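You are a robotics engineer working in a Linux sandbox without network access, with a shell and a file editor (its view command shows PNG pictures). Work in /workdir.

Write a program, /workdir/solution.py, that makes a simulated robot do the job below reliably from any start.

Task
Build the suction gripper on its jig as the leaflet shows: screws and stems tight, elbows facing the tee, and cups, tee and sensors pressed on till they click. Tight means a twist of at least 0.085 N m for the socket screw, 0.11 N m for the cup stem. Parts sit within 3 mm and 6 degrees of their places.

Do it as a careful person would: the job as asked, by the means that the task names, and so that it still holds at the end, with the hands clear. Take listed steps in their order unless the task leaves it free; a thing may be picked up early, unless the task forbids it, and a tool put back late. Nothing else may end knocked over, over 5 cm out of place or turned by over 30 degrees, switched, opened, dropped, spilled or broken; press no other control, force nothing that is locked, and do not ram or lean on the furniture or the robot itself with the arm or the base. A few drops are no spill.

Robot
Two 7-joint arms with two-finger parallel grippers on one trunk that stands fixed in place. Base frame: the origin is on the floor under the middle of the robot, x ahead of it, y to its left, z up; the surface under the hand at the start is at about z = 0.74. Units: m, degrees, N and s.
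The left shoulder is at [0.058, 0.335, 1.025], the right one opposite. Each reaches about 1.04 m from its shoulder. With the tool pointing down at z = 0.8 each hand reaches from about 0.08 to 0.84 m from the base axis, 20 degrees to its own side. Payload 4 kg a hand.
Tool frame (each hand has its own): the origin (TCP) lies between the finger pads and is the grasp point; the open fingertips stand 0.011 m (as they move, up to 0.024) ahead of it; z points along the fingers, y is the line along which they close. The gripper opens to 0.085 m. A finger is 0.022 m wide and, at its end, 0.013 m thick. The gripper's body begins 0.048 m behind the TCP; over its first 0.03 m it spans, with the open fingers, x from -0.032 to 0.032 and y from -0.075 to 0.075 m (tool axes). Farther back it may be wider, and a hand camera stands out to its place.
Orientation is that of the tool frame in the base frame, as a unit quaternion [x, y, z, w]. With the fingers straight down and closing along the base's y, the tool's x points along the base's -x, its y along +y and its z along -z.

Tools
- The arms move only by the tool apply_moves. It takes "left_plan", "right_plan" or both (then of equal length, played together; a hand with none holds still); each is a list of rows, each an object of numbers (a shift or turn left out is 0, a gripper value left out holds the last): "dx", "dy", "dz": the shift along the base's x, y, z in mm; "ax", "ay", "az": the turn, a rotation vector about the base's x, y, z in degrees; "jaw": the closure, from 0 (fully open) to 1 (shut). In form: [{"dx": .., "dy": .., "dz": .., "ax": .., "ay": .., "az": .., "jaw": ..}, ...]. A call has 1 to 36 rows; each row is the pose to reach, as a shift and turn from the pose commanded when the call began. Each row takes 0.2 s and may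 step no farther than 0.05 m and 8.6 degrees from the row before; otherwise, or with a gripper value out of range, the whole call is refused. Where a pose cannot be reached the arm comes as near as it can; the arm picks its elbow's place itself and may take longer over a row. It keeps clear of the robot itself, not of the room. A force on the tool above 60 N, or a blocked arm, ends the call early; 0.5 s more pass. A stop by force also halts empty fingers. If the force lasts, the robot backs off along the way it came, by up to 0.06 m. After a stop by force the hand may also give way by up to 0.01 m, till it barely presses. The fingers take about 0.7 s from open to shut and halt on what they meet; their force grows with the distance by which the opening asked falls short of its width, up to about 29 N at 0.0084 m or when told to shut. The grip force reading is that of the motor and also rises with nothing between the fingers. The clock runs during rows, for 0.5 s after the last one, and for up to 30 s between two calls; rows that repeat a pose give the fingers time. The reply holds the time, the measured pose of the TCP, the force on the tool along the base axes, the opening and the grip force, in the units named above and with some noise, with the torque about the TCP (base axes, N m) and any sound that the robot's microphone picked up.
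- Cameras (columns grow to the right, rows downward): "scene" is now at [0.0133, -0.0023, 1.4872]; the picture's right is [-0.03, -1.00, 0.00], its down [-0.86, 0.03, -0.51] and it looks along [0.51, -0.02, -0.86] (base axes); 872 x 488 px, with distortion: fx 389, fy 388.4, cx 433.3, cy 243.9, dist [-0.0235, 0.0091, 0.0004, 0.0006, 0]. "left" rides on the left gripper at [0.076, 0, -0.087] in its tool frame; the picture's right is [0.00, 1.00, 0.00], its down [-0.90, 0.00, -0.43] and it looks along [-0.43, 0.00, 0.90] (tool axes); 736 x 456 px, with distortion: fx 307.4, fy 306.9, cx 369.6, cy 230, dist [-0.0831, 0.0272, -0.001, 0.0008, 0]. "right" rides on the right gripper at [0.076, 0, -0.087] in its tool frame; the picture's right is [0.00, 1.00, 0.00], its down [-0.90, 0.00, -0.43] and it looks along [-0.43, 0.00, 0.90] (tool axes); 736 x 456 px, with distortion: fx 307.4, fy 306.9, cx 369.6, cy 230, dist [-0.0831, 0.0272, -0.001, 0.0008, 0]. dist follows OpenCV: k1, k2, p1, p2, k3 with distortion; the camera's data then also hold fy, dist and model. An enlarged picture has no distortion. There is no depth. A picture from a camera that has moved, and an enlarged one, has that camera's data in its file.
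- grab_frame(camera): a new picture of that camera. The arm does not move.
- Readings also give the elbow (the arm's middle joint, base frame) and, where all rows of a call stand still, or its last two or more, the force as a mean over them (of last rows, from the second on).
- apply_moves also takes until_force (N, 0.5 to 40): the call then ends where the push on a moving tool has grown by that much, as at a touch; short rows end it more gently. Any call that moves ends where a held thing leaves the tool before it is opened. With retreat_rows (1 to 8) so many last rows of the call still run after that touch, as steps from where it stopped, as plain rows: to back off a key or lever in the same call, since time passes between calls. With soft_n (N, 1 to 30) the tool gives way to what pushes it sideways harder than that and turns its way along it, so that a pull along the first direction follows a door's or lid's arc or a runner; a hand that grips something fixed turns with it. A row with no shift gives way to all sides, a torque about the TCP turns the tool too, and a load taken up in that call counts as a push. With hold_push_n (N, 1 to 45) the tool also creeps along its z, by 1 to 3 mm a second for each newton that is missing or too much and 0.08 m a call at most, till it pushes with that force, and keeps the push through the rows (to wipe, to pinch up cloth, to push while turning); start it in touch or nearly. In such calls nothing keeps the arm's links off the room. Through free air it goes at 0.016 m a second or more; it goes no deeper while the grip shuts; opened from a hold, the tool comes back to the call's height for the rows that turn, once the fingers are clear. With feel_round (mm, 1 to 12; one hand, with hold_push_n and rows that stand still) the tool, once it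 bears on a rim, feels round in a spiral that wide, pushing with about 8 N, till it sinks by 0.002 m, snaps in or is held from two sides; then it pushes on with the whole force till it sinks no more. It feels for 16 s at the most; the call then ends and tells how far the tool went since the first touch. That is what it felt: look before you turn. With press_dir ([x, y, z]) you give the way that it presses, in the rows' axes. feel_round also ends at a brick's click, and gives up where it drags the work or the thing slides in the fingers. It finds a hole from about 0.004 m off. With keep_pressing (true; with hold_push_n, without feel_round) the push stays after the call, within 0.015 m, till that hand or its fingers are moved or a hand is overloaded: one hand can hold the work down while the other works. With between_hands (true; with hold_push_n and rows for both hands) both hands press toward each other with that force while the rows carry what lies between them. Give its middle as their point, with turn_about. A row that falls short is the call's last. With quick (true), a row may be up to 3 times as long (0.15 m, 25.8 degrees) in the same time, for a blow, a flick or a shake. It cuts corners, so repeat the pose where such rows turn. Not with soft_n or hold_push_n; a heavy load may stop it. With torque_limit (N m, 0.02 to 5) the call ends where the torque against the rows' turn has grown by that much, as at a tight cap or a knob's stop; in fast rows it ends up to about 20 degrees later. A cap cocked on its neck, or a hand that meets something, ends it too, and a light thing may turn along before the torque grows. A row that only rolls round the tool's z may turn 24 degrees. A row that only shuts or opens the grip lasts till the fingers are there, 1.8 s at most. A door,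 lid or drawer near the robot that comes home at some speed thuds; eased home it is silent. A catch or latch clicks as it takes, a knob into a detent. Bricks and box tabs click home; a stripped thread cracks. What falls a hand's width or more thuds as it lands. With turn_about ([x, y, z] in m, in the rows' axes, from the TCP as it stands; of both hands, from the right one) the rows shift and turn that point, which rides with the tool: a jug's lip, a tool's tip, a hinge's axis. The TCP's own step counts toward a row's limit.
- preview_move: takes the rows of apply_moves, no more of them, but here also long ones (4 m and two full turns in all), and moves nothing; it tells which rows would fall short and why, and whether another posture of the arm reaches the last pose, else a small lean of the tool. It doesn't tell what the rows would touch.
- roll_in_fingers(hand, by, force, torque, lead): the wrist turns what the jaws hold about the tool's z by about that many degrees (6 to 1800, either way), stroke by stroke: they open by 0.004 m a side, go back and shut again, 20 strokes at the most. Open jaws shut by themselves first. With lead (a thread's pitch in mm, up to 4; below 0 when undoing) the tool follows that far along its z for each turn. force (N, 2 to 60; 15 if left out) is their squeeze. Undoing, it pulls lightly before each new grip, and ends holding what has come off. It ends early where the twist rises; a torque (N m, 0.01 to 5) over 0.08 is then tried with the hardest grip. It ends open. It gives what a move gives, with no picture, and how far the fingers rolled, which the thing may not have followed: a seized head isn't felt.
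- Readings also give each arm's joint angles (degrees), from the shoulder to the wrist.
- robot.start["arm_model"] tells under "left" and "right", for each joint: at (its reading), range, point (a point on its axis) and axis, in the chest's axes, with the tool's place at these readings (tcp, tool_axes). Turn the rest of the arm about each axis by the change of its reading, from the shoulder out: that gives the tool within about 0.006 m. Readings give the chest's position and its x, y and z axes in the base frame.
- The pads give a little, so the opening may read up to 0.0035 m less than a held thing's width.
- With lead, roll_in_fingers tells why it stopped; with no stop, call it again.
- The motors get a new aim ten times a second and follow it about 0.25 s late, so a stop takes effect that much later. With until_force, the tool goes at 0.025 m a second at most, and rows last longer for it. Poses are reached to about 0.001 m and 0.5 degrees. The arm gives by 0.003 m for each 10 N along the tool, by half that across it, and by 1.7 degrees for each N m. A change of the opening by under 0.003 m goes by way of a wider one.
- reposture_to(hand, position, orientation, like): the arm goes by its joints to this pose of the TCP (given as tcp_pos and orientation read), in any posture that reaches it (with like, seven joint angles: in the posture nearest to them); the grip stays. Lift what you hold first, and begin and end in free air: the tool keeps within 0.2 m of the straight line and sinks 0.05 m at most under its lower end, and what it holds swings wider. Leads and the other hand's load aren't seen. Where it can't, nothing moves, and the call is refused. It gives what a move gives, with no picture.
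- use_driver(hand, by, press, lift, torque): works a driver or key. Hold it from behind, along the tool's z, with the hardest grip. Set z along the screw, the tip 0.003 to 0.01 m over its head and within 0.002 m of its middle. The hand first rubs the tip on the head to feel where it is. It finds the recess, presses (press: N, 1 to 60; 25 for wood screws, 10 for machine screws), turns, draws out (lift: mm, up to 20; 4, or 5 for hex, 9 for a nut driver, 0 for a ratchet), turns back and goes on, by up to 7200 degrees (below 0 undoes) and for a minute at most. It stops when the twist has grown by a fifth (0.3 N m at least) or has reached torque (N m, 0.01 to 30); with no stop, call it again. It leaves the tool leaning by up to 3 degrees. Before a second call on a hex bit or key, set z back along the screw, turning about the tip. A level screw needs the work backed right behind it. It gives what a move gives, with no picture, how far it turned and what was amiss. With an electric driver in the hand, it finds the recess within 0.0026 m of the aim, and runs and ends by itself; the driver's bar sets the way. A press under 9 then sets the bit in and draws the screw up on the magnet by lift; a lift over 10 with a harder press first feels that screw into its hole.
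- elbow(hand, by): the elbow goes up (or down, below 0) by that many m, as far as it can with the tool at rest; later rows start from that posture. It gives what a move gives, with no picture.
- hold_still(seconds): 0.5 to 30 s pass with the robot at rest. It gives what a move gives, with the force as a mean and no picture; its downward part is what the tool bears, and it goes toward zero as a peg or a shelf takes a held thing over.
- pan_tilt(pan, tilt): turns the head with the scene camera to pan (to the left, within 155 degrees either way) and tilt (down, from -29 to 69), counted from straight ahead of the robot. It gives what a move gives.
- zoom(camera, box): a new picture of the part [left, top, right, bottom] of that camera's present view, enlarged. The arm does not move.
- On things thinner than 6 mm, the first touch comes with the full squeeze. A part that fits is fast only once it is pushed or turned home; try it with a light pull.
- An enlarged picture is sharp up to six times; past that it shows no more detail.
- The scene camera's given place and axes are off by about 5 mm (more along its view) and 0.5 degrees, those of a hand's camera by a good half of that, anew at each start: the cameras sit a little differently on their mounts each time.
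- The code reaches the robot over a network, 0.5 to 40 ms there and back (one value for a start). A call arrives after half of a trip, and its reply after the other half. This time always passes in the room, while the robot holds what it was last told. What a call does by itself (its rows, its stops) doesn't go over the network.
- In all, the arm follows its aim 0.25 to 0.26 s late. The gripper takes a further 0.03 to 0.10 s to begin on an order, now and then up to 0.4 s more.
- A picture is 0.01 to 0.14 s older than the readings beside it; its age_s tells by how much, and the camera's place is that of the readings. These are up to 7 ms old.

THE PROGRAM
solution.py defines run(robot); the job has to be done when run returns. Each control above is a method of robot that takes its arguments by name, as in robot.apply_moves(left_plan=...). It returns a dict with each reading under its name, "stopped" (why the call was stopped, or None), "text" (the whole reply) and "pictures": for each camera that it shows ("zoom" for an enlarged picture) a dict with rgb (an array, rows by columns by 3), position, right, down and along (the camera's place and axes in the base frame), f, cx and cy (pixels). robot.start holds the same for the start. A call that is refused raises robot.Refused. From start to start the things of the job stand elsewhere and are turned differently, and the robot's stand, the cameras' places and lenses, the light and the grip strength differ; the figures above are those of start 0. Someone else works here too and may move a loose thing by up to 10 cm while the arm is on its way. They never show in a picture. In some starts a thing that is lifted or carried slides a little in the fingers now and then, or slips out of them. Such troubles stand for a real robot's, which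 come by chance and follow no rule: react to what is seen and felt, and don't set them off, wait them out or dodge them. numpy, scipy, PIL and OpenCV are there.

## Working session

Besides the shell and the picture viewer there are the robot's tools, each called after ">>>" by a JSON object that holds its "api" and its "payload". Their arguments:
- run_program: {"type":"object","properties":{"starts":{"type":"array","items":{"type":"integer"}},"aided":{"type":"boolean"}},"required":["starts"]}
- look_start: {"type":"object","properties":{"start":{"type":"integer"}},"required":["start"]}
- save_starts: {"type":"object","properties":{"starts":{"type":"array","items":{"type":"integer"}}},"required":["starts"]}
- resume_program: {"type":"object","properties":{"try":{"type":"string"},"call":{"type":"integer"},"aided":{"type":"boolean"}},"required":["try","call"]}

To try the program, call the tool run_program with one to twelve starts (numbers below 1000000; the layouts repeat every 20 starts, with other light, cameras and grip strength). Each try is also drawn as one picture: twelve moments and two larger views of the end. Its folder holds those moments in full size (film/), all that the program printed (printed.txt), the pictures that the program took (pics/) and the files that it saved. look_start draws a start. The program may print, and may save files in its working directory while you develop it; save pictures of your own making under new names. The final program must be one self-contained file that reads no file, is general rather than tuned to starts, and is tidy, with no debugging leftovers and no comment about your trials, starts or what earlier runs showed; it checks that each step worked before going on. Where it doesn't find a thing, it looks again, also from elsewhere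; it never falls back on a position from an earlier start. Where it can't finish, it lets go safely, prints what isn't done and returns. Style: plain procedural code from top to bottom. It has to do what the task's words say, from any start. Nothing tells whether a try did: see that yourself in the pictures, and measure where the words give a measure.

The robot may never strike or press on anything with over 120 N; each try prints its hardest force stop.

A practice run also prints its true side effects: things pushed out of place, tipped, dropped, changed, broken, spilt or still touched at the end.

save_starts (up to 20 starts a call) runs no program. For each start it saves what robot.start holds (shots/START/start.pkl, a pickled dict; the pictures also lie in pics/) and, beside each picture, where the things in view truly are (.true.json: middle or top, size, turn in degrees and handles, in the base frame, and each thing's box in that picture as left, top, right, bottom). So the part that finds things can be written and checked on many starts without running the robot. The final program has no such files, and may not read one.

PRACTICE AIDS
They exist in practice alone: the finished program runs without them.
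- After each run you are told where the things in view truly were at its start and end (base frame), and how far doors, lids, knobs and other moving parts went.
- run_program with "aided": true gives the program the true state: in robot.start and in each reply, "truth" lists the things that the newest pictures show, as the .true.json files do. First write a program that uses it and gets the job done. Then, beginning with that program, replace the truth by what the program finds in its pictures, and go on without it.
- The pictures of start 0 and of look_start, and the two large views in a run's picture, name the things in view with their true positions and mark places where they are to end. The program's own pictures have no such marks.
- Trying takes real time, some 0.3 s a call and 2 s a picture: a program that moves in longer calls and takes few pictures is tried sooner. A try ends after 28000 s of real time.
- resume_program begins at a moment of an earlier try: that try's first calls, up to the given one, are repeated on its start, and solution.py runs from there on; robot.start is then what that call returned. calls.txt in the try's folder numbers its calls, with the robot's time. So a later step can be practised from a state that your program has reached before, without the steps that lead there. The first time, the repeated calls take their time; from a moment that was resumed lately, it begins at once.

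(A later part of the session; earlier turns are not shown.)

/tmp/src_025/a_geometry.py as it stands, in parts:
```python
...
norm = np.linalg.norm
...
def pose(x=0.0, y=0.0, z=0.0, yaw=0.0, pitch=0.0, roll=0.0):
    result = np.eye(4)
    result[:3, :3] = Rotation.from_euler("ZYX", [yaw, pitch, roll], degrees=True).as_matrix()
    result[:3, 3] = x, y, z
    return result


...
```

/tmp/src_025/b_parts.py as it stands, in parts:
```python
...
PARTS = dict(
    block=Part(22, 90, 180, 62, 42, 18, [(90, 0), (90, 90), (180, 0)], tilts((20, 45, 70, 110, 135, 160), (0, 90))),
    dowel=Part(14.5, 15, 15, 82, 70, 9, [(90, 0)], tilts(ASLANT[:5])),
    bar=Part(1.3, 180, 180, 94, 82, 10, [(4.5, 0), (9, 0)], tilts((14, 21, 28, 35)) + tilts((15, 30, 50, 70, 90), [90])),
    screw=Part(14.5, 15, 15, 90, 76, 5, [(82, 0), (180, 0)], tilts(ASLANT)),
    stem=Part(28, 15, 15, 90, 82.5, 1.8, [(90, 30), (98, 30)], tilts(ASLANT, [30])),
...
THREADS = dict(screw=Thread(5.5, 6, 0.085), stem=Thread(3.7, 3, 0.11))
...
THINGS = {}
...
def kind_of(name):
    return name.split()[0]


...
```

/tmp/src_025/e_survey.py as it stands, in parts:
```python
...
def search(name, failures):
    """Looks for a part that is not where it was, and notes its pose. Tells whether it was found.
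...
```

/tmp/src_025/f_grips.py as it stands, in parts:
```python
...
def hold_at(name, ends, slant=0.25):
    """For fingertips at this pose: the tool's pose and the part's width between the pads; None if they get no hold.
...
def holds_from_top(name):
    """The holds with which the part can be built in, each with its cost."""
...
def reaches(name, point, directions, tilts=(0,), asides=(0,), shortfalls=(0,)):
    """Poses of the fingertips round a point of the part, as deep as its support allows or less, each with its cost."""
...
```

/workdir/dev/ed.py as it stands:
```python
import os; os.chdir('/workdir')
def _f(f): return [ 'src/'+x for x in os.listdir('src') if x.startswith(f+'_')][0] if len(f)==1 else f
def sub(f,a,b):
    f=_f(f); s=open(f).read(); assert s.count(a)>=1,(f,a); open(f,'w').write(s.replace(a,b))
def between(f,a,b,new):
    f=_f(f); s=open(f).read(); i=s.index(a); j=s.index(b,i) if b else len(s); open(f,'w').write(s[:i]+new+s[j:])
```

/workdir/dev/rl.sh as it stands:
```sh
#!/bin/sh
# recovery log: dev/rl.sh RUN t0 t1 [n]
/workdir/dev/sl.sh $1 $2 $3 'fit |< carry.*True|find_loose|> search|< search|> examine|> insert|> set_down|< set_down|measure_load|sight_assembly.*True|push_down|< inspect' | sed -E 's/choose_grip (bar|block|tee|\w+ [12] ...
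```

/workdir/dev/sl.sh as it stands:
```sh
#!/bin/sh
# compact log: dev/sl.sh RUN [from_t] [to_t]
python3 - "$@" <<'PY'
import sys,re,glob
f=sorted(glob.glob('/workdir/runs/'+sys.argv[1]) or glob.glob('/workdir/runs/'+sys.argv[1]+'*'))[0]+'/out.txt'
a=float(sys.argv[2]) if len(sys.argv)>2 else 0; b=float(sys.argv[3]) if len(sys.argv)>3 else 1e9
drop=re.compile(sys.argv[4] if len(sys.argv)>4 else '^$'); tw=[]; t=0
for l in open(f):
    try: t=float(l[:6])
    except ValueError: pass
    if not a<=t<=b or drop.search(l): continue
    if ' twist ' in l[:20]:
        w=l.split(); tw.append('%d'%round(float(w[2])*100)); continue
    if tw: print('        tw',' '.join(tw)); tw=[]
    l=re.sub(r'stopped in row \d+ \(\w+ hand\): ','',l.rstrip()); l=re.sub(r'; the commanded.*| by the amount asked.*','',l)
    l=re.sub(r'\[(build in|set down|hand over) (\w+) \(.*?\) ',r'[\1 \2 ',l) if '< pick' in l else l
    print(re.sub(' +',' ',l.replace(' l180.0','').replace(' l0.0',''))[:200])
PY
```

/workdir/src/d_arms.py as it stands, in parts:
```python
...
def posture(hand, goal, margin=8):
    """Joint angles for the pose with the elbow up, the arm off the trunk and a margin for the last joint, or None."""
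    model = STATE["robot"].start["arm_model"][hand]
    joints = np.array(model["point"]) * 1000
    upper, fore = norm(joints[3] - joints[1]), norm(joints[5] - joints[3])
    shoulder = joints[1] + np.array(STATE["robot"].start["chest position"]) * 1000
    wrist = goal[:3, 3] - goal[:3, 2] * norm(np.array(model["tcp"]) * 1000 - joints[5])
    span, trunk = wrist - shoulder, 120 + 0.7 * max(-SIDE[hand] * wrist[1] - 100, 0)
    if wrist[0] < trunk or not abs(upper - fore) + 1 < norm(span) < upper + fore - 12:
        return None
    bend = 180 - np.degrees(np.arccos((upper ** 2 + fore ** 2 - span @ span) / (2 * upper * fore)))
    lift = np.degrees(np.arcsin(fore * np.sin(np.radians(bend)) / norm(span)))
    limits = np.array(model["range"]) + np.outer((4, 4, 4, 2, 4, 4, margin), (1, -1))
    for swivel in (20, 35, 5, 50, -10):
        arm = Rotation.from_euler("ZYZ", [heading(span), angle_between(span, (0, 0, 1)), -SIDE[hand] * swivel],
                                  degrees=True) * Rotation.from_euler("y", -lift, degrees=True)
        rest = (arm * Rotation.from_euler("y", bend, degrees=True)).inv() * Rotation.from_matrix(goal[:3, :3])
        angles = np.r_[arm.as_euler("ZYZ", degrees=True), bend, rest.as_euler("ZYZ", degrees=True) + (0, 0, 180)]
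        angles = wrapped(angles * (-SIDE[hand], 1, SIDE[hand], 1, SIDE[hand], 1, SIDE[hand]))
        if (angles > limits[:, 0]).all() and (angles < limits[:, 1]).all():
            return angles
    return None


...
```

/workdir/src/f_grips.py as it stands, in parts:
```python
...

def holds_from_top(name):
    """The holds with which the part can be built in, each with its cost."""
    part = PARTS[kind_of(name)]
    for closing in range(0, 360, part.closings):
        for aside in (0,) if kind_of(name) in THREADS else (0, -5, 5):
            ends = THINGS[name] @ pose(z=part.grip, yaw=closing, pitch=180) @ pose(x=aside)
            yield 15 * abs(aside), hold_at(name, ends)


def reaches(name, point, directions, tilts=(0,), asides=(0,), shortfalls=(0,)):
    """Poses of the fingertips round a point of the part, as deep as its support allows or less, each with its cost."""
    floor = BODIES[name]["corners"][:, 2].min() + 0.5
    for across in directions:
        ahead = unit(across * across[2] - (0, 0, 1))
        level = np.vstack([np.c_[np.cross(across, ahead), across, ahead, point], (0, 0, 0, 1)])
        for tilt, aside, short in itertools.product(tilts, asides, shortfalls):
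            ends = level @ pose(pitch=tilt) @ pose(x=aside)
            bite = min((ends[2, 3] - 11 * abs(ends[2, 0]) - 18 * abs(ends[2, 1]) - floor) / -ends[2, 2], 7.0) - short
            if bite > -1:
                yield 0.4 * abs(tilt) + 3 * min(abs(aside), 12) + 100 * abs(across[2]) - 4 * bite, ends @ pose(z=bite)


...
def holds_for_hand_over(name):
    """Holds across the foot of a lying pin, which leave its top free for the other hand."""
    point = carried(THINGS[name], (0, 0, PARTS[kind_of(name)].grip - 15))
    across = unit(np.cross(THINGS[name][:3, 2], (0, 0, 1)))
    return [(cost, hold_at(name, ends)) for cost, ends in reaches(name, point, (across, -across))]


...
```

```bash
cd /workdir; dev/rl.sh 025_start32 0 620 75 | cut -c1-200
```

```text
 1 drops {'block': 2, 'dowel 1': 1, 'dowel 2': 1, 'bar': 3, 'screw 1': 1, 'screw 2': 1, 'stem 1': 1, 'stem 2': 1, 'elbow 1': 0, 'elbow 2': 0
 1 > survey #1
 17 calibrate left = 1
 23 calibrate right = 0
 23 find_fixture jig pic5 [450 0] = True
 23 find_fixture tray pic5 [403, 333] = True
 28 measure_fixture tray left = True
 33 measure_fixture jig left = True
 33 find_fixture leaflet pic4 [629, 100] = True
 33 survey = True 57s
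 33 > build_in #24 block
 33 choose ...
 80 look right block = True (328 -83 740 y40) TRUE [0, -1, 0] y40 t0
 84 pick block [build in right 44 14] = True
 84 way_out right = [[0, 0, 4] [0, 0, 14]]
 91 FORCED drop block at (-0 -0 70 y0 l0)
 91 carry (359 100 854 y89) = False
 91 insert = False
 93 seen_on_assembly pic15 block = None seat (360 100 782 y89) TRUE [23, -191, -40] y-38 t90
 107 seen_on_assembly pic16 block = None seat (359 100 782 y89) TRUE [23, -191, -40] y-38 t90
 110 spots [pic17] [371, -47, 746]
 127 examine = [0 (357 -95 760 y141 l88)] TRUE [13, -11, 0] y-38 t90 11s
 146 spots [pic20 pic21 pic22 pic23 pic24 pic25] [355, -90, 746] [406, -123, 746] [403, -63, 746]
 189 examine = [1 (396 -75 762 y-38 l90)] TRUE [-0, 0, 0] y-38 t90 12s
 189 examine = [1 (396 -75 762 y-38 l90)] TRUE [-0, 0, 0] y-38 t90 24s
 189 choose ...
 208 look right block = True (396 -74 762 y-39 l90) TRUE [-0, -0, 0] y-38 t90
 213 pick block [set down right 52 14] = True
 213 way_out right = [[0, 0, 4] [-8, -10, 58]]
 234 spots [pic31] [317, -193, 746] [356, -232, 746] [239, -271, 746] [371, -178, 746]
 245 examine = [1 (317 -196 739 y140 l1)] TRUE [-0, -0, 1] y-39 t0 11s
 245 choose ...
 261 look right block = True (316 -195 739 y140 l1) TRUE [0, -1, 1] y-39 t0
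 266 pick block [build in right 52 14] = True
 266 way_out right = [[0, 0, 4] [0, 0, 14]]
 272 FORCED drop block at (-240 35 24 y40 l0)
 272 carry (358 100 853 y-0) = False
 272 insert = False
 281 spots [pic35] [319, -176, 746] [355, -218, 746] [373, -164, 746]
 292 examine = [1 (319 -176 740 y138)] TRUE [-0, -0, -0] y-41 t0 10s
 292 choose ...
 308 look right block = True (319 -176 740 y138) TRUE [-0, -0, -0] y-41 t0
 312 pick block [build in right 52 14] = True
 312 way_out right = [[0, 0, 4] [0, 0, 14]]
 324 insert = True
 327 seen_on_assembly pic40 block = (359 99 780 y90 l0) seat (357 99 782 y89) TRUE [2, 0, 0] y-90 t0
 327 build_in = True 67s
 327 > build_in #146 dowel 1
 327 choose ...
 363 look left dowel 1 = True (277 331 745 y-24) TRUE [1, 0, -0] y-114 t0
 367 pick dowel 1 [set down left 7 14] = True
 367 way_out left = [[0, 0, 4] [6, -11, 58]]
 404 spots [pic42] [539, 312, 746] [623, 417, 746] [554, 288, 746] [449, 195, 746]
 433 examine = [1 (553 292 743 y-56 l90)] TRUE [1, -0, 0] y31 t90 5s
 433 examine = [1 (541 312 743 y-65 l76)] TRUE [0, 0, -1] y31 t90 9s
 433 choose ...
 444 look left dowel 1 = True (540 312 743 y-61 l76) TRUE [1, -1, -1] y31 t90
 448 pick dowel 1 [set down left 10 14] = True
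 448 way_out left = [[0, 0, 4] [0, 0, 14]]
 455 ! #192 left (551 298 765 y-50 l175) F [-0, -0, 0] op 7 force
 466 spots [pic48] [541, 309, 746] [625, 420, 746]
 477 examine = [1 (542 310 742 y-4 l89)] TRUE [-0, -0, 1] y39 t90
 477 choose ...
 485 look left dowel 1 = True (542 309 742 y-4 l89) TRUE [-0, 1, 1] y39 t90
 489 pick dowel 1 [set down left 7 14] = True
 489 way_out left = [[0, 0, 4] [0, 0, 14]]
 507 spots [pic52] [533, 303, 746] [548, 279, 746] [449, 192, 746]
 517 examine = [1 (533 303 743 y128 l90)] TRUE [0, 0, 0] y-141 t90 2s
 517 choose ...
 525 look left dowel 1 = True (532 306 743 y130 l90) TRUE [0, -1, 0] y-141 t90
 530 pick dowel 1 [set down left 7 14] = True
 530 way_out left = [[0, 0, 4] [16, -19, 54]]
 550 spots [pic56] [542, 309, 746] [557, 285, 746] [449, 195, 746]
 560 examine = [1 (543 308 743 y-45 l90)] TRUE [0, 0, 0] y-141 t90
 560 choose ...
```

```bash
cd /workdir; grep -h "< pick\|gripNone\|choose_grip.*None" runs/022_start12/out.txt | cut -c1-150 | head -20; dev/sl.sh 025_start32 1540 1800 'fit ' | grep "choose\|nogrip\|push" | cut -c1-200; cat dev/t1.py; cat runs/024_start0/printed.txt | head -60
```

```text
  65.6  < pick block [build in right (328.5 -84.1 784.1 y39.1 l180.0) 44.00 14] = True 
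  95.6  < pick dowel 1 [build in right (278.8 332.3 783.8 y65.8 l180.0) 7.80 14] = True 
 129.6  < pick dowel 2 [build in left (329.0 309.7 783.8 y-84.2 l180.0) 7.80 14] = True 
 172.6  < pick bar [build in left (489.8 96.8 779.4 y-75.4 l180.0) 43.60 14] = True 
 200.2  < pick screw 1 [build in left (300.9 381.5 783.9 y110.8 l180.0) 9.60 14] = True 
 316.4  < pick screw 2 [build in left (323.1 430.8 783.9 y140.8 l180.0) 9.60 14] = True 
 435.2  < pick stem 1 [build in left (351.1 359.0 799.4 y80.8 l180.0) 8.88 14] = True 
 518.6  < pick stem 2 [build in left (373.2 408.3 799.4 y95.8 l180.0) 8.88 14] = True 
 619.0  < pick elbow 1 [build in right (559.0 -159.7 765.8 y-4.7 l180.0) 17.70 14] = True 
 645.0  < pick elbow 2 [build in right (449.1 -89.3 765.8 y28.1 l180.0) 17.70 14] = True 
 671.9  < pick spacer 1 [build in right (398.6 -142.6 765.8 y45.0 l180.0) 15.84 14] = True 
 695.8  < pick spacer 2 [build in right (601.4 -80.0 765.8 y15.0 l180.0) 15.84 14] = True 
 732.9  < pick spacer 2 [build in right (605.4 -85.2 765.8 y14.9 l180.0) 15.84 14] = True 
 758.0  < pick cup 1 [build in right (254.4 -44.8 767.2 y75.0 l180.0) 21.48 14] = True 
 779.0  < pick cup 2 [build in right (502.8 -39.0 767.2 y30.0 l180.0) 21.50 14] = True 
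 831.4  < pick tee [build in left (434.6 277.7 792.4 y65.8 l180.0) 14.00 14] = True 
 857.4  < pick sensor 1 [build in left (401.3 336.5 805.4 y-24.2 l180.0) 11.90 14] = True 
 886.4  < pick sensor 2 [build in left (423.4 385.7 805.4 y-24.2 l180.0) 11.90 14] = True 
1556.9 < push_down 17 5 = None foot (360.4 99.8 820.5 y90.1 l0.2)
1558.7 < choose_grip screw 1 = None 27s
1558.7 nogrip screw 1 (281.9 63.5 5.0 y-114.0)
1558.7 > push_out #683 screw 1
1558.7 < push_out = None 31s
1611.1 < choose_grip screw 1 = None 26s
1611.1 nogrip screw 1 (281.5 62.0 3.1 y-89.6 l0.6)
1611.1 > push_out #696 screw 1
1611.1 < push_out = None
1658.0 < choose_grip screw 1 = None 24s
1658.0 nogrip screw 1 (281.4 62.5 3.3 y-89.7 l0.2)
1658.0 > push_out #708 screw 1
1658.0 < push_out = None
1704.9 < choose_grip screw 1 = None 26s
1704.9 nogrip screw 1 (281.6 62.3 5.0 y-90.2)
1740.0 < choose_grip screw 2 = [build in left (320.2 431.4 783.9 y140.8) 9.60 14]
1797.2 < choose_grip screw 2 = [build in left (333.0 327.4 792.9 y59.9) 9.60 14]
exec(open('/workdir/dev/lib.py').read())
import os
def layout(n):
    THINGS.clear();BODIES.clear();BUILT.clear()
    T=json.load(open('shots/%d/pics/000_scene.true.json'%n)); T=T if isinstance(T,list) else T['things']
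    if n<12:
        f='/tmp/lay%d.pkl'%n
        if not os.path.exists(f):
            P=load('017_start%d'%n); wide,near=P[4],P[5]
            find_fixture("jig", near, (450, 0), range(60, 121, 5), 260, 6)
            find_fixture("tray", near, THINGS["jig"][:2, 3] + (40, 230), range(-44, 45, 4), 150, 6)
            find_fixture("leaflet", wide, THINGS["jig"][:2, 3] + (270, 0), range(-30, 31, 3), 220, 8)
            pickle.dump(dict(THINGS),open(f,'wb'))
        for k,v in pickle.load(open(f,'rb')).items(): put(k,v)
    STATE["views"] = [THINGS["jig"][:3, 3] + (55, y, 0) for y in (-270, 0, 270)]
    note_assembly(THINGS['jig']); put("neighbour", pose(*THINGS["jig"][:3, 3]))
    for name, slot in TRAY_SLOTS.items(): put(name, THINGS["tray"] @ pose(*slot))
    for name in STEPS:
        if name in TRAY_SLOTS: continue
        c=[x for x in T if x['name'].endswith(kind_of(name))]; i=int(name[-1])-1 if name[-1].isdigit() else 0
        if i>=len(c): continue
        x=c[i]; put(name,resting(kind_of(name),(x['centre'][0]*1000,x['centre'][1]*1000,x['foot_top_z'][0]*1000),x['yaw']))
    if 'bar' in THINGS: put('rest',at_height(THINGS['bar'],TABLE))
if __name__=='__main__' and len(sys.argv)>1:
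  for n in map(int,sys.argv[1:]):
    layout(n); out=[]
    for name in STEPS:
        if name in THINGS:
            g=choose_grip(name,[])
            if g is None: out.append('%s NONE %s'%(name,desc(THINGS[name])))
            elif g.use!='build in' or room_for(name,g)<4 or g.spare<14: out.append('%s:%s %s w%.1f s%d r%.1f %s'%(name,g.use[0],g.hand[0],g.width,g.spare,room_for(name,g),desc(THINGS[name])))
        BUILT.append(name); put(name,seat_of(name))
    print(n,desc(THINGS['jig']),' | '.join(out))
L 309.50006462034867
```

```bash
cd /workdir; ls runs/024_start0; cat runs/024_start0/out.txt 2>/dev/null | cut -c1-260 | head -70; tail -40 runs/024_start0/solution.py
```

```text
calls.txt
film.png
printed.txt
probe.txt
solution.py
    marks = both(lambda s: lines((1, 0, -1), 1.0, *(((x0, s * (inner + y0), z0), (x1, s * (inner + y1), z1))
                 for x0, y0, z0, x1, y1, z1 in FINGER_MARKS)))
    lens = pose(*NOMINAL_MOUNT[:3, 3])
    marks = placed(marks, inv(lens))
    pictures = [dict(photo(hand, carried(tool(hand), (4, side * (inner + 3), -8)), 42), camera=NOMINAL_MOUNT)
                for side in (-1, 1)]
    shifts = np.vstack([grid(11, 0.8) + (0, 0, z) for z in np.arange(-14, 14.1, 0.8)])
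    scores = sum(searched(picture, marks, [lens], shifts, 0.8) for picture in pictures)
    seen, share = fitted(pictures, marks, nudged(lens, shifts[scores.argmax()]), (4, 4, 4, 0.3, 0.3, 0.3),
                         reach=1.0, prior=lens)
    MOUNTS[hand] = lens @ inv(seen) @ NOMINAL_MOUNT
    return share

def run(robot):
    STATE["robot"] = robot
    act("hold_still", seconds=0.5)
    for hand in HANDS: note_aim(hand)
    for hand in HANDS: park(hand)
    m=robot.start["arm_model"]["left"]; L=norm(np.array(m["tcp"])-np.array(m["point"][5]))*1000; print("L",L)
    out=open("probe.txt","w",buffering=1)
    hand="left"
    for y in (300,150,0,-150,-300):
      for (pitch,roll) in ((0,0),(-50,0),(-35,35),(-35,-35)):
        for z in (760,960):
          for yaw in (0,180):
            R=pose(pitch=pitch,roll=roll)@downward(0,0,0,yaw)
            goal=nudged(R,(520,y,z))
            if posture(hand,goal) is None: continue
            if z==760:
                up=at_height(goal,960)
                if posture(hand,up) is None: continue
            else: up=goal
            swing(hand,up)
            st=AIMS[hand][0]
            rows=[row((-10*i,0,z-st[2,3])) for i in range(0,36)]
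            try: r=robot.preview_move(left_plan=rows)
            except robot.Refused as e: print("refused",e,file=out); continue
            w=(goal[:3,3]-goal[:3,2]*L)
            ok=[posture(hand,nudged(goal,(-10*i,0,0))) is not None for i in range(36)]
            print(y,pitch,roll,z,yaw,"wrist",w.round(),"own first bad",ok.index(False) if False in ok else None,"|",r["text"][:330].replace("\n"," "),file=out)
```

```bash
cd /workdir; python3 - <<'EOF'
import re
for l in open('runs/024_start0/probe.txt'):
    a,b=l.split('|',1)
    m=re.findall(r'row[s]? (\d+)[^.;]*',b)
    print(a.replace('own first bad','own'),'|',re.sub(r'\s+',' ',b)[:150])
EOF
```

```text
300 0 0 760 0 wrist [ 520.  300. 1070.] own 22  |  left hand would fall short: row 24, 25, 26, 27, 28, 29, 30, 31, 32, 33, 34, 35, 36 (row 24: joint 4 at its end (1 is at the shoulder); short by 0.006
300 0 0 760 180 wrist [ 520.  300. 1070.] own 22  |  left hand would fall short: row 24, 25, 26, 27, 28, 29, 30, 31, 32, 33, 34, 35, 36 (row 24: joint 4 at its end (1 is at the shoulder); short by 0.006
300 0 0 960 0 wrist [ 520.  300. 1270.] own None  |  left hand would fall short: row 34, 35, 36 (row 34: the arm would meet the robot's body; short by 0.013 m and 0.0 degrees; no clear posture reaches t
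300 0 0 960 180 wrist [ 520.  300. 1270.] own None  |  every row is in reach 
300 -50 0 960 0 wrist [ 283.  300. 1159.] own 2  |  left hand would fall short: row 5, 6, 7, 8, 9, 10, 11, 12, 13, 14, 15, 16, 17, 18, 19, 20, 21, 22, 23, 24, 25, 26, 27, 28, 29, 30, 31, 32, 33, 34, 35
300 -50 0 960 180 wrist [ 283.  300. 1159.] own 2  |  left hand would fall short: row 5, 6, 7, 8, 9, 10, 11, 12, 13, 14, 15, 16, 17, 18, 19, 20, 21, 22, 23, 24, 25, 26, 27, 28, 29, 30, 31, 32, 33, 34, 35
300 -35 35 760 0 wrist [375. 122. 968.] own 19  |  left hand would fall short: row 24, 25, 26, 27, 28, 29, 30, 31, 32, 33, 34, 35, 36 (row 24: joint 4 at its end (1 is at the shoulder); short by 0.01 
300 -35 35 760 180 wrist [375. 122. 968.] own 19  |  left hand would fall short: row 24, 25, 26, 27, 28, 29, 30, 31, 32, 33, 34, 35, 36 (row 24: joint 4, 7 at its end (1 is at the shoulder); short by 0.
300 -35 35 960 0 wrist [ 375.  122. 1168.] own None  |  left hand would fall short: row 36 (row 36: the arm would meet the robot's body; short by 0.01 m and 0.0 degrees; no clear posture reaches the last p
300 -35 35 960 180 wrist [ 375.  122. 1168.] own None  |  left hand would fall short: row 36 (row 36: the arm would meet the robot's body; short by 0.01 m and 0.0 degrees; no clear posture reaches the last p
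300 -35 -35 760 0 wrist [375. 478. 968.] own 12  |  left hand would fall short: row 16, 17, 18, 19, 20, 21, 22, 23, 24, 25, 26, 27, 28, 29, 30, 31, 32, 33, 34, 35, 36 (row 16: joint 4 at its end (1 is 
300 -35 -35 760 180 wrist [375. 478. 968.] own 12  |  left hand would fall short: row 16, 17, 18, 19, 20, 21, 22, 23, 24, 25, 26, 27, 28, 29, 30, 31, 32, 33, 34, 35, 36 (row 16: joint 4 at its end (1 is 
300 -35 -35 960 0 wrist [ 375.  478. 1168.] own 17  |  left hand would fall short: row 22, 23, 24, 25, 26, 27, 28, 29, 30, 31, 32, 33, 34, 35, 36 (row 22: joint 4 at its end (1 is at the shoulder); short 
300 -35 -35 960 180 wrist [ 375.  478. 1168.] own 17  |  left hand would fall short: row 22, 23, 24, 25, 26, 27, 28, 29, 30, 31, 32, 33, 34, 35, 36 (row 22: joint 4 at its end (1 is at the shoulder); short 
150 0 0 760 0 wrist [ 520.  150. 1070.] own 30  |  left hand would fall short: row 34, 35, 36 (row 34: joint 4 at its end (1 is at the shoulder); short by 0.009 m and 0.0 degrees; no clear posture rea
150 0 0 760 180 wrist [ 520.  150. 1070.] own 30  |  left hand would fall short: row 34, 35, 36 (row 34: joint 4 at its end (1 is at the shoulder); short by 0.009 m and 0.0 degrees; no clear posture rea
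150 0 0 960 0 wrist [ 520.  150. 1270.] own None  |  every row is in reach 
150 0 0 960 180 wrist [ 520.  150. 1270.] own None  |  every row is in reach 
150 -50 0 760 0 wrist [283. 150. 959.] own 7  |  left hand would fall short: row 11, 12, 13, 14, 15, 16, 17, 18, 19, 20, 21, 22, 23, 24, 25, 26, 27, 28, 29, 30, 31, 32, 33, 34, 35, 36 (row 11: joint
150 -50 0 760 180 wrist [283. 150. 959.] own 7  |  left hand would fall short: row 11, 12, 13, 14, 15, 16, 17, 18, 19, 20, 21, 22, 23, 24, 25, 26, 27, 28, 29, 30, 31, 32, 33, 34, 35, 36 (row 11: joint
150 -50 0 960 0 wrist [ 283.  150. 1159.] own 12  |  left hand would fall short: row 19, 20, 21, 22, 23, 24, 25, 26, 27, 28 (row 19: joint 4 at its end (1 is at the shoulder); short by 0.011 m and 0.0 d
150 -50 0 960 180 wrist [ 283.  150. 1159.] own 12  |  left hand would fall short: row 19, 20, 21, 22, 23, 24, 25, 26, 27, 28 (row 19: joint 4 at its end (1 is at the shoulder); short by 0.011 m and 0.0 d
150 -35 35 760 0 wrist [375. -28. 968.] own None  |  every row is in reach 
150 -35 35 760 180 wrist [375. -28. 968.] own None  |  left hand would fall short: row 36 (row 36: the arm would meet the robot's body; short by 0.006 m and 0.0 degrees; another posture of the arm reaches
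150 -35 35 960 0 wrist [ 375.  -28. 1168.] own None  |  left hand would fall short: row 36 (row 36: the arm would meet the robot's body; short by 0.012 m and 0.0 degrees; no clear posture reaches the last 
150 -35 35 960 180 wrist [ 375.  -28. 1168.] own None  |  left hand would fall short: row 36 (row 36: the arm would meet the robot's body; short by 0.012 m and 0.0 degrees; no clear posture reaches the last 
150 -35 -35 760 0 wrist [375. 328. 968.] own 7  |  left hand would fall short: row 10, 11, 12, 13, 14, 15, 16, 17, 18, 19, 20, 21, 22, 23, 24, 25, 26, 27, 28, 29, 30, 31, 32, 33, 34, 35, 36 (row 10: j
150 -35 -35 760 180 wrist [375. 328. 968.] own 7  |  left hand would fall short: row 10, 11, 12, 13, 14, 15, 16, 17, 18, 19, 20, 21, 22, 23, 24, 25, 26, 27, 28, 29, 30, 31, 32, 33, 34, 35, 36 (row 10: j
150 -35 -35 960 0 wrist [ 375.  328. 1168.] own 11  |  left hand would fall short: row 15, 16, 17, 18, 19, 20, 21, 22, 23, 24, 25, 26, 27, 28, 29, 30, 31, 32, 33, 34, 35, 36 (row 15: joint 4 at its end (1
150 -35 -35 960 180 wrist [ 375.  328. 1168.] own 11  |  left hand would fall short: row 15, 16, 17, 18, 19, 20, 21, 22, 23, 24, 25, 26, 27, 28, 29, 30, 31, 32, 33, 34, 35, 36 (row 15: joint 4 at its end (1
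0 0 0 760 0 wrist [ 520.    0. 1070.] own None  |  every row is in reach 
0 0 0 760 180 wrist [ 520.   -0. 1070.] own None  |  every row is in reach 
0 0 0 960 0 wrist [ 520.    0. 1270.] own None  |  every row is in reach 
0 0 0 960 180 wrist [ 520.   -0. 1270.] own None  |  every row is in reach 
0 -50 0 760 0 wrist [283.   0. 959.] own None  |  left hand would fall short: row 28, 29, 30, 31, 32, 33, 34, 35, 36 (row 28: the arm would meet the robot's body; short by 0.004 m and 0.0 degrees; no
0 -50 0 760 180 wrist [283.  -0. 959.] own 16  |  left hand would fall short: row 25, 26, 27, 28, 29, 30, 31, 32, 33, 34, 35, 36 (row 25: joint 6, 7 at its end (1 is at the shoulder); short by 0.006 
0 -50 0 960 0 wrist [ 283.    0. 1159.] own None  |  left hand would fall short: row 28, 29, 30, 31, 32, 33, 34, 35, 36 (row 28: the arm would meet the robot's body; short by 0.009 m and 0.0 degrees; no
0 -50 0 960 180 wrist [ 283.   -0. 1159.] own None  |  left hand would fall short: row 28, 29, 30, 31, 32, 33, 34, 35, 36 (row 28: the arm would meet the robot's body; short by 0.009 m and 0.0 degrees; no
0 -35 35 760 0 wrist [ 375. -178.  968.] own None  |  every row is in reach 
0 -35 35 760 180 wrist [ 375. -178.  968.] own None  |  every row is in reach 
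0 -35 35 960 0 wrist [ 375. -178. 1168.] own None  |  every row is in reach 
0 -35 35 960 180 wrist [ 375. -178. 1168.] own None  |  every row is in reach 
0 -35 -35 760 0 wrist [375. 178. 968.] own 13  |  left hand would fall short: row 16, 17, 18, 19, 20, 21, 22, 23, 24, 25, 26, 27, 28, 29, 30, 31, 32, 33, 34, 35, 36 (row 16: joint 4 at its end (1 is 
0 -35 -35 760 180 wrist [375. 178. 968.] own 13  |  left hand would fall short: row 16, 17, 18, 19, 20, 21, 22, 23, 24, 25, 26, 27, 28, 29, 30, 31, 32, 33, 34, 35, 36 (row 16: joint 4 at its end (1 is 
0 -35 -35 960 0 wrist [ 375.  178. 1168.] own 18  |  left hand would fall short: row 23, 24, 25, 26, 27, 28, 29, 30, 31, 32, 33, 34, 35, 36 (row 23: joint 4 at its end (1 is at the shoulder); short by 0
0 -35 -35 960 180 wrist [ 375.  178. 1168.] own 18  |  left hand would fall short: row 23, 24, 25, 26, 27, 28, 29, 30, 31, 32, 33, 34, 35, 36 (row 23: joint 4 at its end (1 is at the shoulder); short by 0
-150 0 0 760 0 wrist [ 520. -150. 1070.] own None  |  every row is in reach 
-150 0 0 760 180 wrist [ 520. -150. 1070.] own None  |  every row is in reach 
-150 0 0 960 0 wrist [ 520. -150. 1270.] own None  |  every row is in reach 
-150 0 0 960 180 wrist [ 520. -150. 1270.] own None  |  every row is in reach 
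-150 -50 0 760 0 wrist [ 283. -150.  959.] own None  |  every row is in reach 
-150 -50 0 760 180 wrist [ 283. -150.  959.] own None  |  every row is in reach 
-150 -50 0 960 0 wrist [ 283. -150. 1159.] own None  |  every row is in reach 
-150 -50 0 960 180 wrist [ 283. -150. 1159.] own None  |  every row is in reach 
-150 -35 -35 760 0 wrist [375.  28. 968.] own None  |  every row is in reach 
-150 -35 -35 760 180 wrist [375.  28. 968.] own None  |  every row is in reach 
-150 -35 -35 960 0 wrist [ 375.   28. 1168.] own None  |  every row is in reach 
-150 -35 -35 960 180 wrist [ 375.   28. 1168.] own None  |  every row is in reach 
-300 -50 0 760 0 wrist [ 283. -300.  959.] own None  |  left hand would fall short: row 14, 15, 16, 17, 18, 19, 20, 21, 22, 23, 24, 25, 26, 27, 28, 29, 30, 31, 32, 33, 34, 35, 36 (row 14: the arm would mee
-300 -50 0 760 180 wrist [ 283. -300.  959.] own None  |  left hand would fall short: row 14, 15, 16, 17, 18, 19, 20, 21, 22, 23, 24, 25, 26, 27, 28, 29, 30, 31, 32, 33, 34, 35, 36 (row 14: the arm would mee
-300 -50 0 960 0 wrist [ 283. -300. 1159.] own None  |  left hand would fall short: row 21, 22, 23, 24, 25, 26, 27, 28, 29, 30, 31, 32, 33, 34, 35, 36 (row 21: the arm would meet the other arm; short by 0.
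-300 -50 0 960 180 wrist [ 283. -300. 1159.] own None  |  left hand would fall short: row 21, 22, 23, 24, 25, 26, 27, 28, 29, 30, 31, 32, 33, 34, 35, 36 (row 21: the arm would meet the other arm; short by 0.
-300 -35 -35 760 0 wrist [ 375. -122.  968.] own None  |  every row is in reach 
-300 -35 -35 760 180 wrist [ 375. -122.  968.] own None  |  every row is in reach 
-300 -35 -35 960 0 wrist [ 375. -122. 1168.] own None  |  left hand would fall short: row 36 (row 36: the arm would meet the other arm; short by 0.01 m and 0.0 degrees; no clear posture reaches the last pose
-300 -35 -35 960 180 wrist [ 375. -122. 1168.] own None  |  left hand would fall short: row 35, 36 (row 35: the arm would meet the other arm; short by 0.005 m and 0.0 degrees; no clear posture reaches the last
```

```bash
cd /workdir
python3 - <<'EOF'
exec(open('dev/ed.py').read())
sub('d','120 + 0.7 * max(','120 + 0.4 * max(')
sub('d','(4, 4, 4, 2, 4, 4, margin)','(4, 4, 4, 1, 4, 4, margin)')
between('f','def holds_from_top','def reaches','''def holds_from_top(name):
    """The holds with which the part can be built in, each with its cost. A lean of the tool extends the arm's reach."""
    part = PARTS[kind_of(name)]
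    for closing in range(0, 360, part.closings):
        for aside, tilt in ((0, 0), (0, -6), (0, 6)) + ((-5, 0), (5, 0)) * (kind_of(name) not in THREADS):
            ends = THINGS[name] @ pose(z=part.grip, yaw=closing, pitch=180 + tilt) @ pose(x=aside)
            yield 15 * abs(aside) + 40 * abs(tilt), hold_at(name, ends)


''')
sub('f','reaches(name, point, (across, -across))]','reaches(name, point, (across, -across), shortfalls=(0, 1.5))]')
EOF
dev/rl.sh 025_start29 430 990 60 | cut -c1-150
```

```text
 436 run_down = None
 436 > tighten #211 left screw 2
 469 ! #232 left (459 -25 856 y-82 l179) F [-0, -1, 0] op 8 the torque grew
        tw 12 11 9 10 17
 473 tighten = True
 475 ended screw 2 TRUE [0, 0, 0] y60 t0
 477 build_in = True
 477 > build_in #242 stem 1
 477 choose ...
 489 look left stem 1 = True (418 176 747 y-0) TRUE [-0, -0, 0] y-92 t0
 493 pick stem 1 [build in left 8 14] = True
 493 way_out left = [[0, 0, 4] [0, 0, 14]]
 501 FORCED drop stem 1 at (2 9 107 y-90 l0)
 501 carry (459 -105 891 y58) = False
 501 insert = False
 515 spots [pic35]
 522 spots [pic36 pic37 pic38 pic39 pic40 pic41] [612, -85, 750] [459, -19, 762]
 549 examine = [0 (653 -106 752 y-99 l90)] TRUE [-153, 67, 12] y-129 t95 16s
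 620 examine = [0 (497 -49 765 y-121 l93)] TRUE [-1, -0, 0] y-129 t95 19s
 620 examine = [0 (497 -49 765 y-121 l93)] TRUE [-1, -0, 0] y-129 t95 40s
 647 spots [pic48]
 654 spots [pic49] [316, -89, 746] [496, -41, 762] [481, -80, 836]
 667 examine = [0 (291 -75 751 y29 l98)] TRUE [177, 64, 17] y-129 t95 12s
 718 examine = [0 (498 -48 772 y-104 l103)] TRUE [-1, 1, -1] y-129 t95 22s
 718 examine = [0 (498 -48 766 y-117 l93)] TRUE [-1, 0, -0] y-129 t95 42s
 785 examine = [0 (497 -48 766 y-121 l92)] TRUE [-0, -0, -0] y-129 t95 17s
 785 examine = [0 (497 -48 766 y-121 l92)] TRUE [-0, -0, -0] y-129 t95 38s
 806 spots [pic60] [487, -44, 762] [313, -68, 746] [358, 58, 746] [322, 7, 746]
 823 examine = [0 (297 -118 751 y-176 l98)] TRUE [174, 58, 17] y-129 t95 14s
 851 examine = [0 (337 84 751 y106 l98)] TRUE [57, 144, 24] y-92 t0 15s
 880 examine = [0 (300 19 777 y77 l135)] TRUE [167, -39, 5] y-129 t95 16s
 880 spots [pic36 pic37 pic38 pic39 pic40 pic41] [300, -91, 746] [303, -4, 746] [288, 194, 746] [312, 392, 746] [312, -49, 746] [528, 401, 7
 912 examine = [0 (290 -120 751 y175 l98)] TRUE [177, 61, 17] y-129 t95 14s
 939 examine = [0 (292 -40 751 y177 l98)] TRUE [176, -18, 17] y-129 t95 15s
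 969 examine = [0 (313 158 751 y-167 l98)] TRUE [106, 47, 24] y-92 t0 13s
```

```bash
cd /workdir; cat dev/ds.py; cat dev/t18.py; cat dev/t23.py; cat dev/t24.py; grep "< examine" runs/025_start29/out.txt | head -8 | cut -c1-150;  grep "< examine" runs/025_start33/out.txt | cut -c1-150 | head -24
```

```text
# dataset of searches/examines from runs -> /tmp/ds.pkl
import sys,re; sys.path.insert(0,'/workdir/dev')
from lib import *
EX=[];DET=[]
for run in sorted(glob.glob('/workdir/runs/02[235-9]_*')):
    P=load(run,True); txt=open(run+'/out.txt').read().splitlines(); name=None; first=[p for p in P if p['tag']=='overview'][:3]
    for p in first: p['camera']=P[-1]['scene_mount']@p['camera']
    def truths(p,name):
        w={'dowel':'pin'}.get(kind_of(name),kind_of(name))
        ts=[t for t in p['truth'] or [] if t['name'].endswith(w)]
        known=[carried(T,middle(SHAPES[kind_of(n)])) for n,T in p['things'].items() if kind_of(n)==kind_of(name)]
        return [t for t in ts if all(norm(np.array(t['centre'])*1000-k)>8 for k in known)]
    cur=None
    for l in txt:
        m=re.search(r'> build_in #\d+ (.*)',l)
        if m: name=m[1].strip()
        m=re.search(r'> examine #(\d+) (\w+(?: \d)?) \[(.*?)\] ?(\d+)?',l)
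        if m:
            ps=[p for p in P if p['tag']=='examine' and p['call']>int(m[1])][:2]
            cur=dict(run=run.split('/')[-1],name=m[2],point=np.array(m[3].split(','),float),radius=int(m[4] or 20),pics=ps)
            continue
        if '< examine' in l and cur:
            t=float(l[:6]); cur['pics']=[p for p in cur['pics'] if p['reading']['clock']<=t+.1]; cur['old']=l.split('=')[1].strip()[:90]
            if cur['pics']:
                ts=sorted([t for p in cur['pics'] for t in truths(p,cur['name'])],key=lambda t:norm((np.array(t['centre'])*1000-cur['point'])[:2]))
                cur['truth']=ts[0] if ts and norm((np.array(ts[0]['centre'])*1000-cur['point'])[:2])<60 else None; EX.append(cur)
            cur=None
        m=re.search(r'(?:sightings|spots) \[(.*?)\]',l)
        if m and cur is None and name:
            ps=[P[int(x[3:])] for x in m[1].split()]
            if DET and DET[-1]['pics'][0] is ps[0]: continue
            ts=[t for p in ps for t in truths(p,name) if (abs(project(p,np.array(t['centre'])*1000)/p['size']-.5)<.5).all()]
            if ts: DET.append(dict(run=run.split('/')[-1],name=name,pics=ps,truths=ts,before=first if len(ps)==3 else None))
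pickle.dump((EX,DET),open('/tmp/ds.pkl','wb')); print(len(EX),sum(e['truth'] is not None for e in EX),len(DET),sum(len(d['pics'])==3 for d in DET))
# recognised() on the examine dataset: t18.py part nparts kinds...
import os,sys; sys.path.insert(0,'/workdir/dev')
from lib import *
EX,DET=pickle.load(open('/tmp/ds.pkl','rb')); seen=set(); R=collections.defaultdict(list); TT=collections.Counter(); n=0
for k,d in enumerate(EX):
    kind=kind_of(d['name']); t=d['truth']; pos=np.array(t['centre'])*1000 if t else d['point']
    key=(d['run'],kind,tuple(pos//10),t and t['tilt']//10)
    if key in seen or (d['run']=='023_start24' and d['pics'][0]['n']>66): continue
    seen.add(key); n+=1
    if n%int(sys.argv[2])!=int(sys.argv[1]) or (sys.argv[3:] and kind not in sys.argv[3:] and str(k) not in sys.argv[3:]): continue
    ps=[opened(p) for p in d['pics']]; restore(ps[0]); t0=time.time()
    fit,fr=recognised(kind,ps,d['point'],18+size_of(kind)/5,[o for o in LOOSE if o not in BUILT and size_of(kind)>75]); TT[kind]+=time.time()-t0
    if t is None or fr is None: R[kind].append('%s#%d:%d'%('neg' if t is None else 'NONE',k,100*fit)); continue
    e=norm(carried(fr,middle(SHAPES[kind]))-pos); tl=lean(fr); dt=min(abs(tl-t['tilt']),abs(180-tl-t['tilt']) if kind in('dowel','spacer','elbow') else 99)
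    R[kind].append('%d'%(100*fit)+('[#%d e%.0f t%.0f/%d]'%(k,e,tl,t['tilt']) if e>2.6 or dt>5 else '^' if 10<t['tilt']%90<76 else ''))
for k in sorted(R): print(k,'%.0fs each'%(TT[k]/len(R[k])),' '.join(R[k]))
# show examine cases with recognised pose
import sys; sys.path.insert(0,'/workdir/dev')
from lib import *
EX,DET=pickle.load(open('/tmp/ds.pkl','rb')); rows=[]
for k in map(int,sys.argv[1:]):
    d=EX[k]; kind=kind_of(d['name']); ps=[opened(p) for p in d['pics']]; restore(ps[0]); t=d['truth']; t0=time.time()
    mv=[o for o in LOOSE if o not in BUILT and size_of(kind)>75]
    fit,fr=recognised(kind,ps,d['point'],18+size_of(kind)/5,mv)
    print(k,d['run'],d['name'],d['point'],'old',d['old'][:60],'| now %.2f'%fit,desc(fr),carried(fr,middle(SHAPES[kind])),'truth',t and (t['centre'],t['yaw'],t['tilt']),'%.0fs'%(time.time()-t0))
    r=[label(overlay(p,SHAPES[kind],fr,others(d['point'],150,mv),crop=1.8 if kind!='bar' else 1.15,size=400),'#%d'%k) for p in ps]
    rows+=r+[r[0]*0]*(2-len(r))
while len(rows)%4: rows.append(rows[0]*0)
cv2.imwrite('/workdir/v.png',np.vstack([np.hstack(rows[i:i+4]) for i in range(0,len(rows),4)])[...,::-1])
# candidates of recognised
import sys; sys.path.insert(0,'/workdir/dev')
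from lib import *
import lib
EX,DET=pickle.load(open('/tmp/ds.pkl','rb'))
_fp=lib.fitted_part
def fp(ps,kind,g,slack,screen,reach):
    f,s=_fp(ps,kind,g,slack,screen,reach); m=lambda T:carried(T,middle(SHAPES[kind])).round()
    print('  ',m(g),'y%.0f l%.0f'%(heading(g[:3,0]),lean(g)),'->',m(f),'y%.0f l%.0f'%(heading(f[:3,0]),lean(f)),'share %.2f'%s,'clr %.1f'%clearance(SHAPES[kind],f,['tray',*mv]),'agr %.2f'%agreement(ps,kind,f,s,screen)) if slack[2] else 0
    return f,s
lib.fitted_part=fp
for k in map(int,sys.argv[1:]):
    d=EX[k]; kind=kind_of(d['name']); ps=[opened(p) for p in d['pics']]; restore(ps[0]); t=d['truth']
    mv=[o for o in LOOSE if o not in BUILT and size_of(kind)>75]
    print(k,d['run'],d['point'],'truth',t and (t['centre'],t['yaw'],t['tilt']))
    recognised(kind,ps,d['point'],18+size_of(kind)/5,mv)
 549.2   < examine = [0.35 (653.9 -106.6 752.4 y-99.4 l90.0)] TRUE [-153.2, 67.5, 12.6] y-129.0 t95 16s
 620.2    < examine = [0.75 (497.6 -49.3 765.9 y-121.6 l93.2)] TRUE [-1.2, -0.2, 0.5] y-129.0 t95 19s
 620.2   < examine = [0.75 (497.6 -49.3 765.9 y-121.6 l93.2)] TRUE [-1.2, -0.2, 0.5] y-129.0 t95 40s
 667.9   < examine = [0.34 (291.6 -75.7 751.1 y29.5 l98.0)] TRUE [177.6, 64.5, 17.3] y-129.0 t95 12s
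 718.1    < examine = [0.66 (498.5 -48.6 772.2 y-104.2 l103.5)] TRUE [-1.6, 1.2, -1.4] y-129.0 t95 22s
 718.1   < examine = [0.74 (498.0 -48.7 766.8 y-117.6 l93.8)] TRUE [-1.0, 0.1, -0.2] y-129.0 t95 42s
 785.8    < examine = [0.63 (497.5 -48.5 766.2 y-121.5 l92.3)] TRUE [-0.9, -0.6, -0.2] y-129.0 t95 17s
 785.8   < examine = [0.63 (497.5 -48.5 766.2 y-121.5 l92.3)] TRUE [-0.9, -0.6, -0.2] y-129.0 t95 38s
 510.3   < examine = [1.07 (394.9 88.1 751.1 y43.0 l98.0)] TRUE [0.9, 0.4, 0.3] y-146.0 t98 15s
 582.1   < examine = [1.08 (339.8 -300.4 749.6 y-90.5 l96.6)] TRUE [-2.5, 0.2, 1.3] y82.0 t98 13s
 767.4   < examine = [0.95 (422.4 140.8 762.4 y52.1 l90.0)] TRUE [-0.1, -0.5, -0.4] y144.0 t98 17s
 840.2    < examine = [0.93 (421.2 140.4 765.1 y66.1 l98.0)] TRUE [1.1, -0.4, 0.3] y144.0 t98 16s
 840.2   < examine = [0.97 (421.7 141.0 762.4 y59.9 l95.1)] TRUE [0.9, -0.4, 1.9] y144.0 t98 32s
 874.8   < examine = [0.42 (497.3 -194.0 751.1 y116.4 l98.0)] TRUE [-163.5, 33.5, 100.3] y-74.0 t0 17s
 911.7   < examine = [0.39 (466.9 -75.7 755.1 y115.2 l98.0)] TRUE [-133.2, -84.3, 96.3] y-74.0 t0 18s
 942.6   < examine = [0.23 (300.6 -6.5 756.0 y27.4 l0.0)] TRUE [57.4, -148.5, 67.0] y-74.0 t0 16s
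1001.4   < examine = [0.37 (191.6 -90.2 751.1 y176.3 l98.0)] TRUE [159.0, -88.5, 100.3] y-74.0 t0 13s
1028.0   < examine = [0.36 (191.2 -124.8 751.1 y29.9 l98.0)] TRUE [159.9, -6.5, 100.3] y-74.0 t0 13s
1054.7   < examine = [0.32 (212.9 105.6 751.1 y-167.7 l98.0)] TRUE [228.6, -5.3, 14.3] y144.0 t98 15s
1087.2   < examine = [0.41 (503.9 331.4 748.4 y179.9 l90.0)] TRUE [-61.9, -231.4, 13.6] y144.0 t98 14s
1121.2   < examine = [0.32 (204.5 -220.9 749.0 y-0.4 l89.2)] TRUE [153.2, 90.9, 98.7] y-74.0 t0 15s
1170.6   < examine = [0.29 (432.5 125.9 765.1 y-173.8 l98.0)] TRUE [6.4, -25.5, 0.3] y144.0 t98 18s
1202.2   < examine = [0.40 (465.7 -74.6 755.1 y113.2 l98.0)] TRUE [-132.1, -84.6, 96.3] y-74.0 t0 14s
1230.6   < examine = [0.18 (486.8 -7.5 789.1 y-122.9 l165.0)] TRUE [-45.0, 126.0, -3.0] y144.0 t98 15s
1334.4   < examine = [1.32 (309.4 -172.7 755.1 y0.5 l1.6)] TRUE [-0.6, -0.2, 0.9] y7.0 t0 3s
1401.7   < examine = [1.23 (313.1 -298.6 740.0 y0.2 l0.0)] TRUE [-0.1, -0.4, 0.0] y-45.0 t0 5s
1511.2   < examine = [1.08 (437.5 22.3 740.0 y5.6 l0.0)] TRUE [0.5, -0.3, 0.0] y-174.0 t0 62s
1625.1   < examine = [0.10 (525.6 -77.6 749.9 y-165.2 l90.0)] TRUE [-128.1, -58.1, 106.1] y-164.0 t0 27s
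1677.4   < examine = [0.13 (435.1 -173.6 746.0 y101.6 l90.0)] TRUE [-58.2, 4.6, 110.0] y-164.0 t0 19s
1715.2   < examine = [0.20 (426.5 72.1 759.9 y-83.6 l90.0)] TRUE [39.0, 115.5, 13.1] y-103.0 t0 19s
1747.1   < examine = [1.07 (371.7 -142.8 830.0 y-0.0 l0.0)] TRUE [0.3, -0.2, -0.5] y-164.0 t0 28s
1910.4    < examine = [1.12 (455.6 215.4 755.3 y-88.1 l28.7)] TRUE [3.6, 1.3, -4.5] y-95.0 t28 18s
```

```bash
cd /workdir; cat > dev/t28.py <<'EOF'
# logged examine fits by kind: hits vs misses
import sys,re,glob,collections,numpy as np
R=collections.defaultdict(lambda:([],[]))
for f in sorted(sum((glob.glob('/workdir/runs/%s_*/out.txt'%a) for a in sys.argv[1:]),[])):
    name=None
    for l in open(f):
        m=re.search(r'> examine #\d+ (\w+)',l)
        if m: name=m[1]
        m=re.match(r' *[\d.]+   < examine = \[([-\d.]+) (.*?)\] (?:TRUE \[(.*?)\])?',l)
        if m:
            e=np.linalg.norm(np.array(m[3].split(','),float)) if m[3] else 999
            R[name][int(e>7)].append(int(float(m[1])*100) if e<=7 or e>25 else -int(float(m[1])*100))
for k,(a,b) in R.items(): print(k,'HIT',*sorted(a),'\n     MISS',*sorted(b,key=abs))
EOF
python3 dev/t28.py 025
```

```text
stem HIT 63 74 75 95 96 97 98 107 107 108 108 109 111 112 113 117 119 124 124 128 
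     MISS 18 23 23 28 30 32 32 34 35 36 36 37 39 39 39 40 41 41 41 42
elbow HIT 111 112 122 123 125 125 126 130 
     MISS
spacer HIT 107 123 125 132 132 132 138 144 145 146 146 148 150 151 161 163 163 163 
     MISS 7 10 14
cup HIT 92 101 112 114 115 121 125 128 130 133 134 138 140 141 144 152 
     MISS 4 5 7 10 12 13 14 15 17 17 -41 -49
sensor HIT 91 98 107 109 112 121 123 124 127 128 131 132 132 133 133 134 136 137 142 145 
     MISS 5 9 10 10 13 13 20
block HIT 112 115 122 127 129 130 134 136 137 137 138 145 145 146 148 148 151 156 
     MISS 23 -49
dowel HIT 90 98 103 104 107 115 117 125 126 126 129 129 129 131 131 132 133 133 133 133 134 134 135 135 137 138 138 138 139 140 141 142 143 145 150 154 156 161 
     MISS 24 27 31 39 40 40 41 43 54 56 71 74 77 83 83 85 85 88 90 91
bar HIT 126 130 134 135 135 138 140 140 141 144 145 147 149 150 152 155 155 156 157 159 160 160 163 170 
     MISS 9 11 14 20 21 21 23 24 24 26 27 27 27 28 32 35 39 41 42 46 50 65
screw HIT 115 126 130 135 
     MISS
tee HIT 98 99 100 102 108 
     MISS 6 6 9 11 16 17 19 19 33 52 118
```

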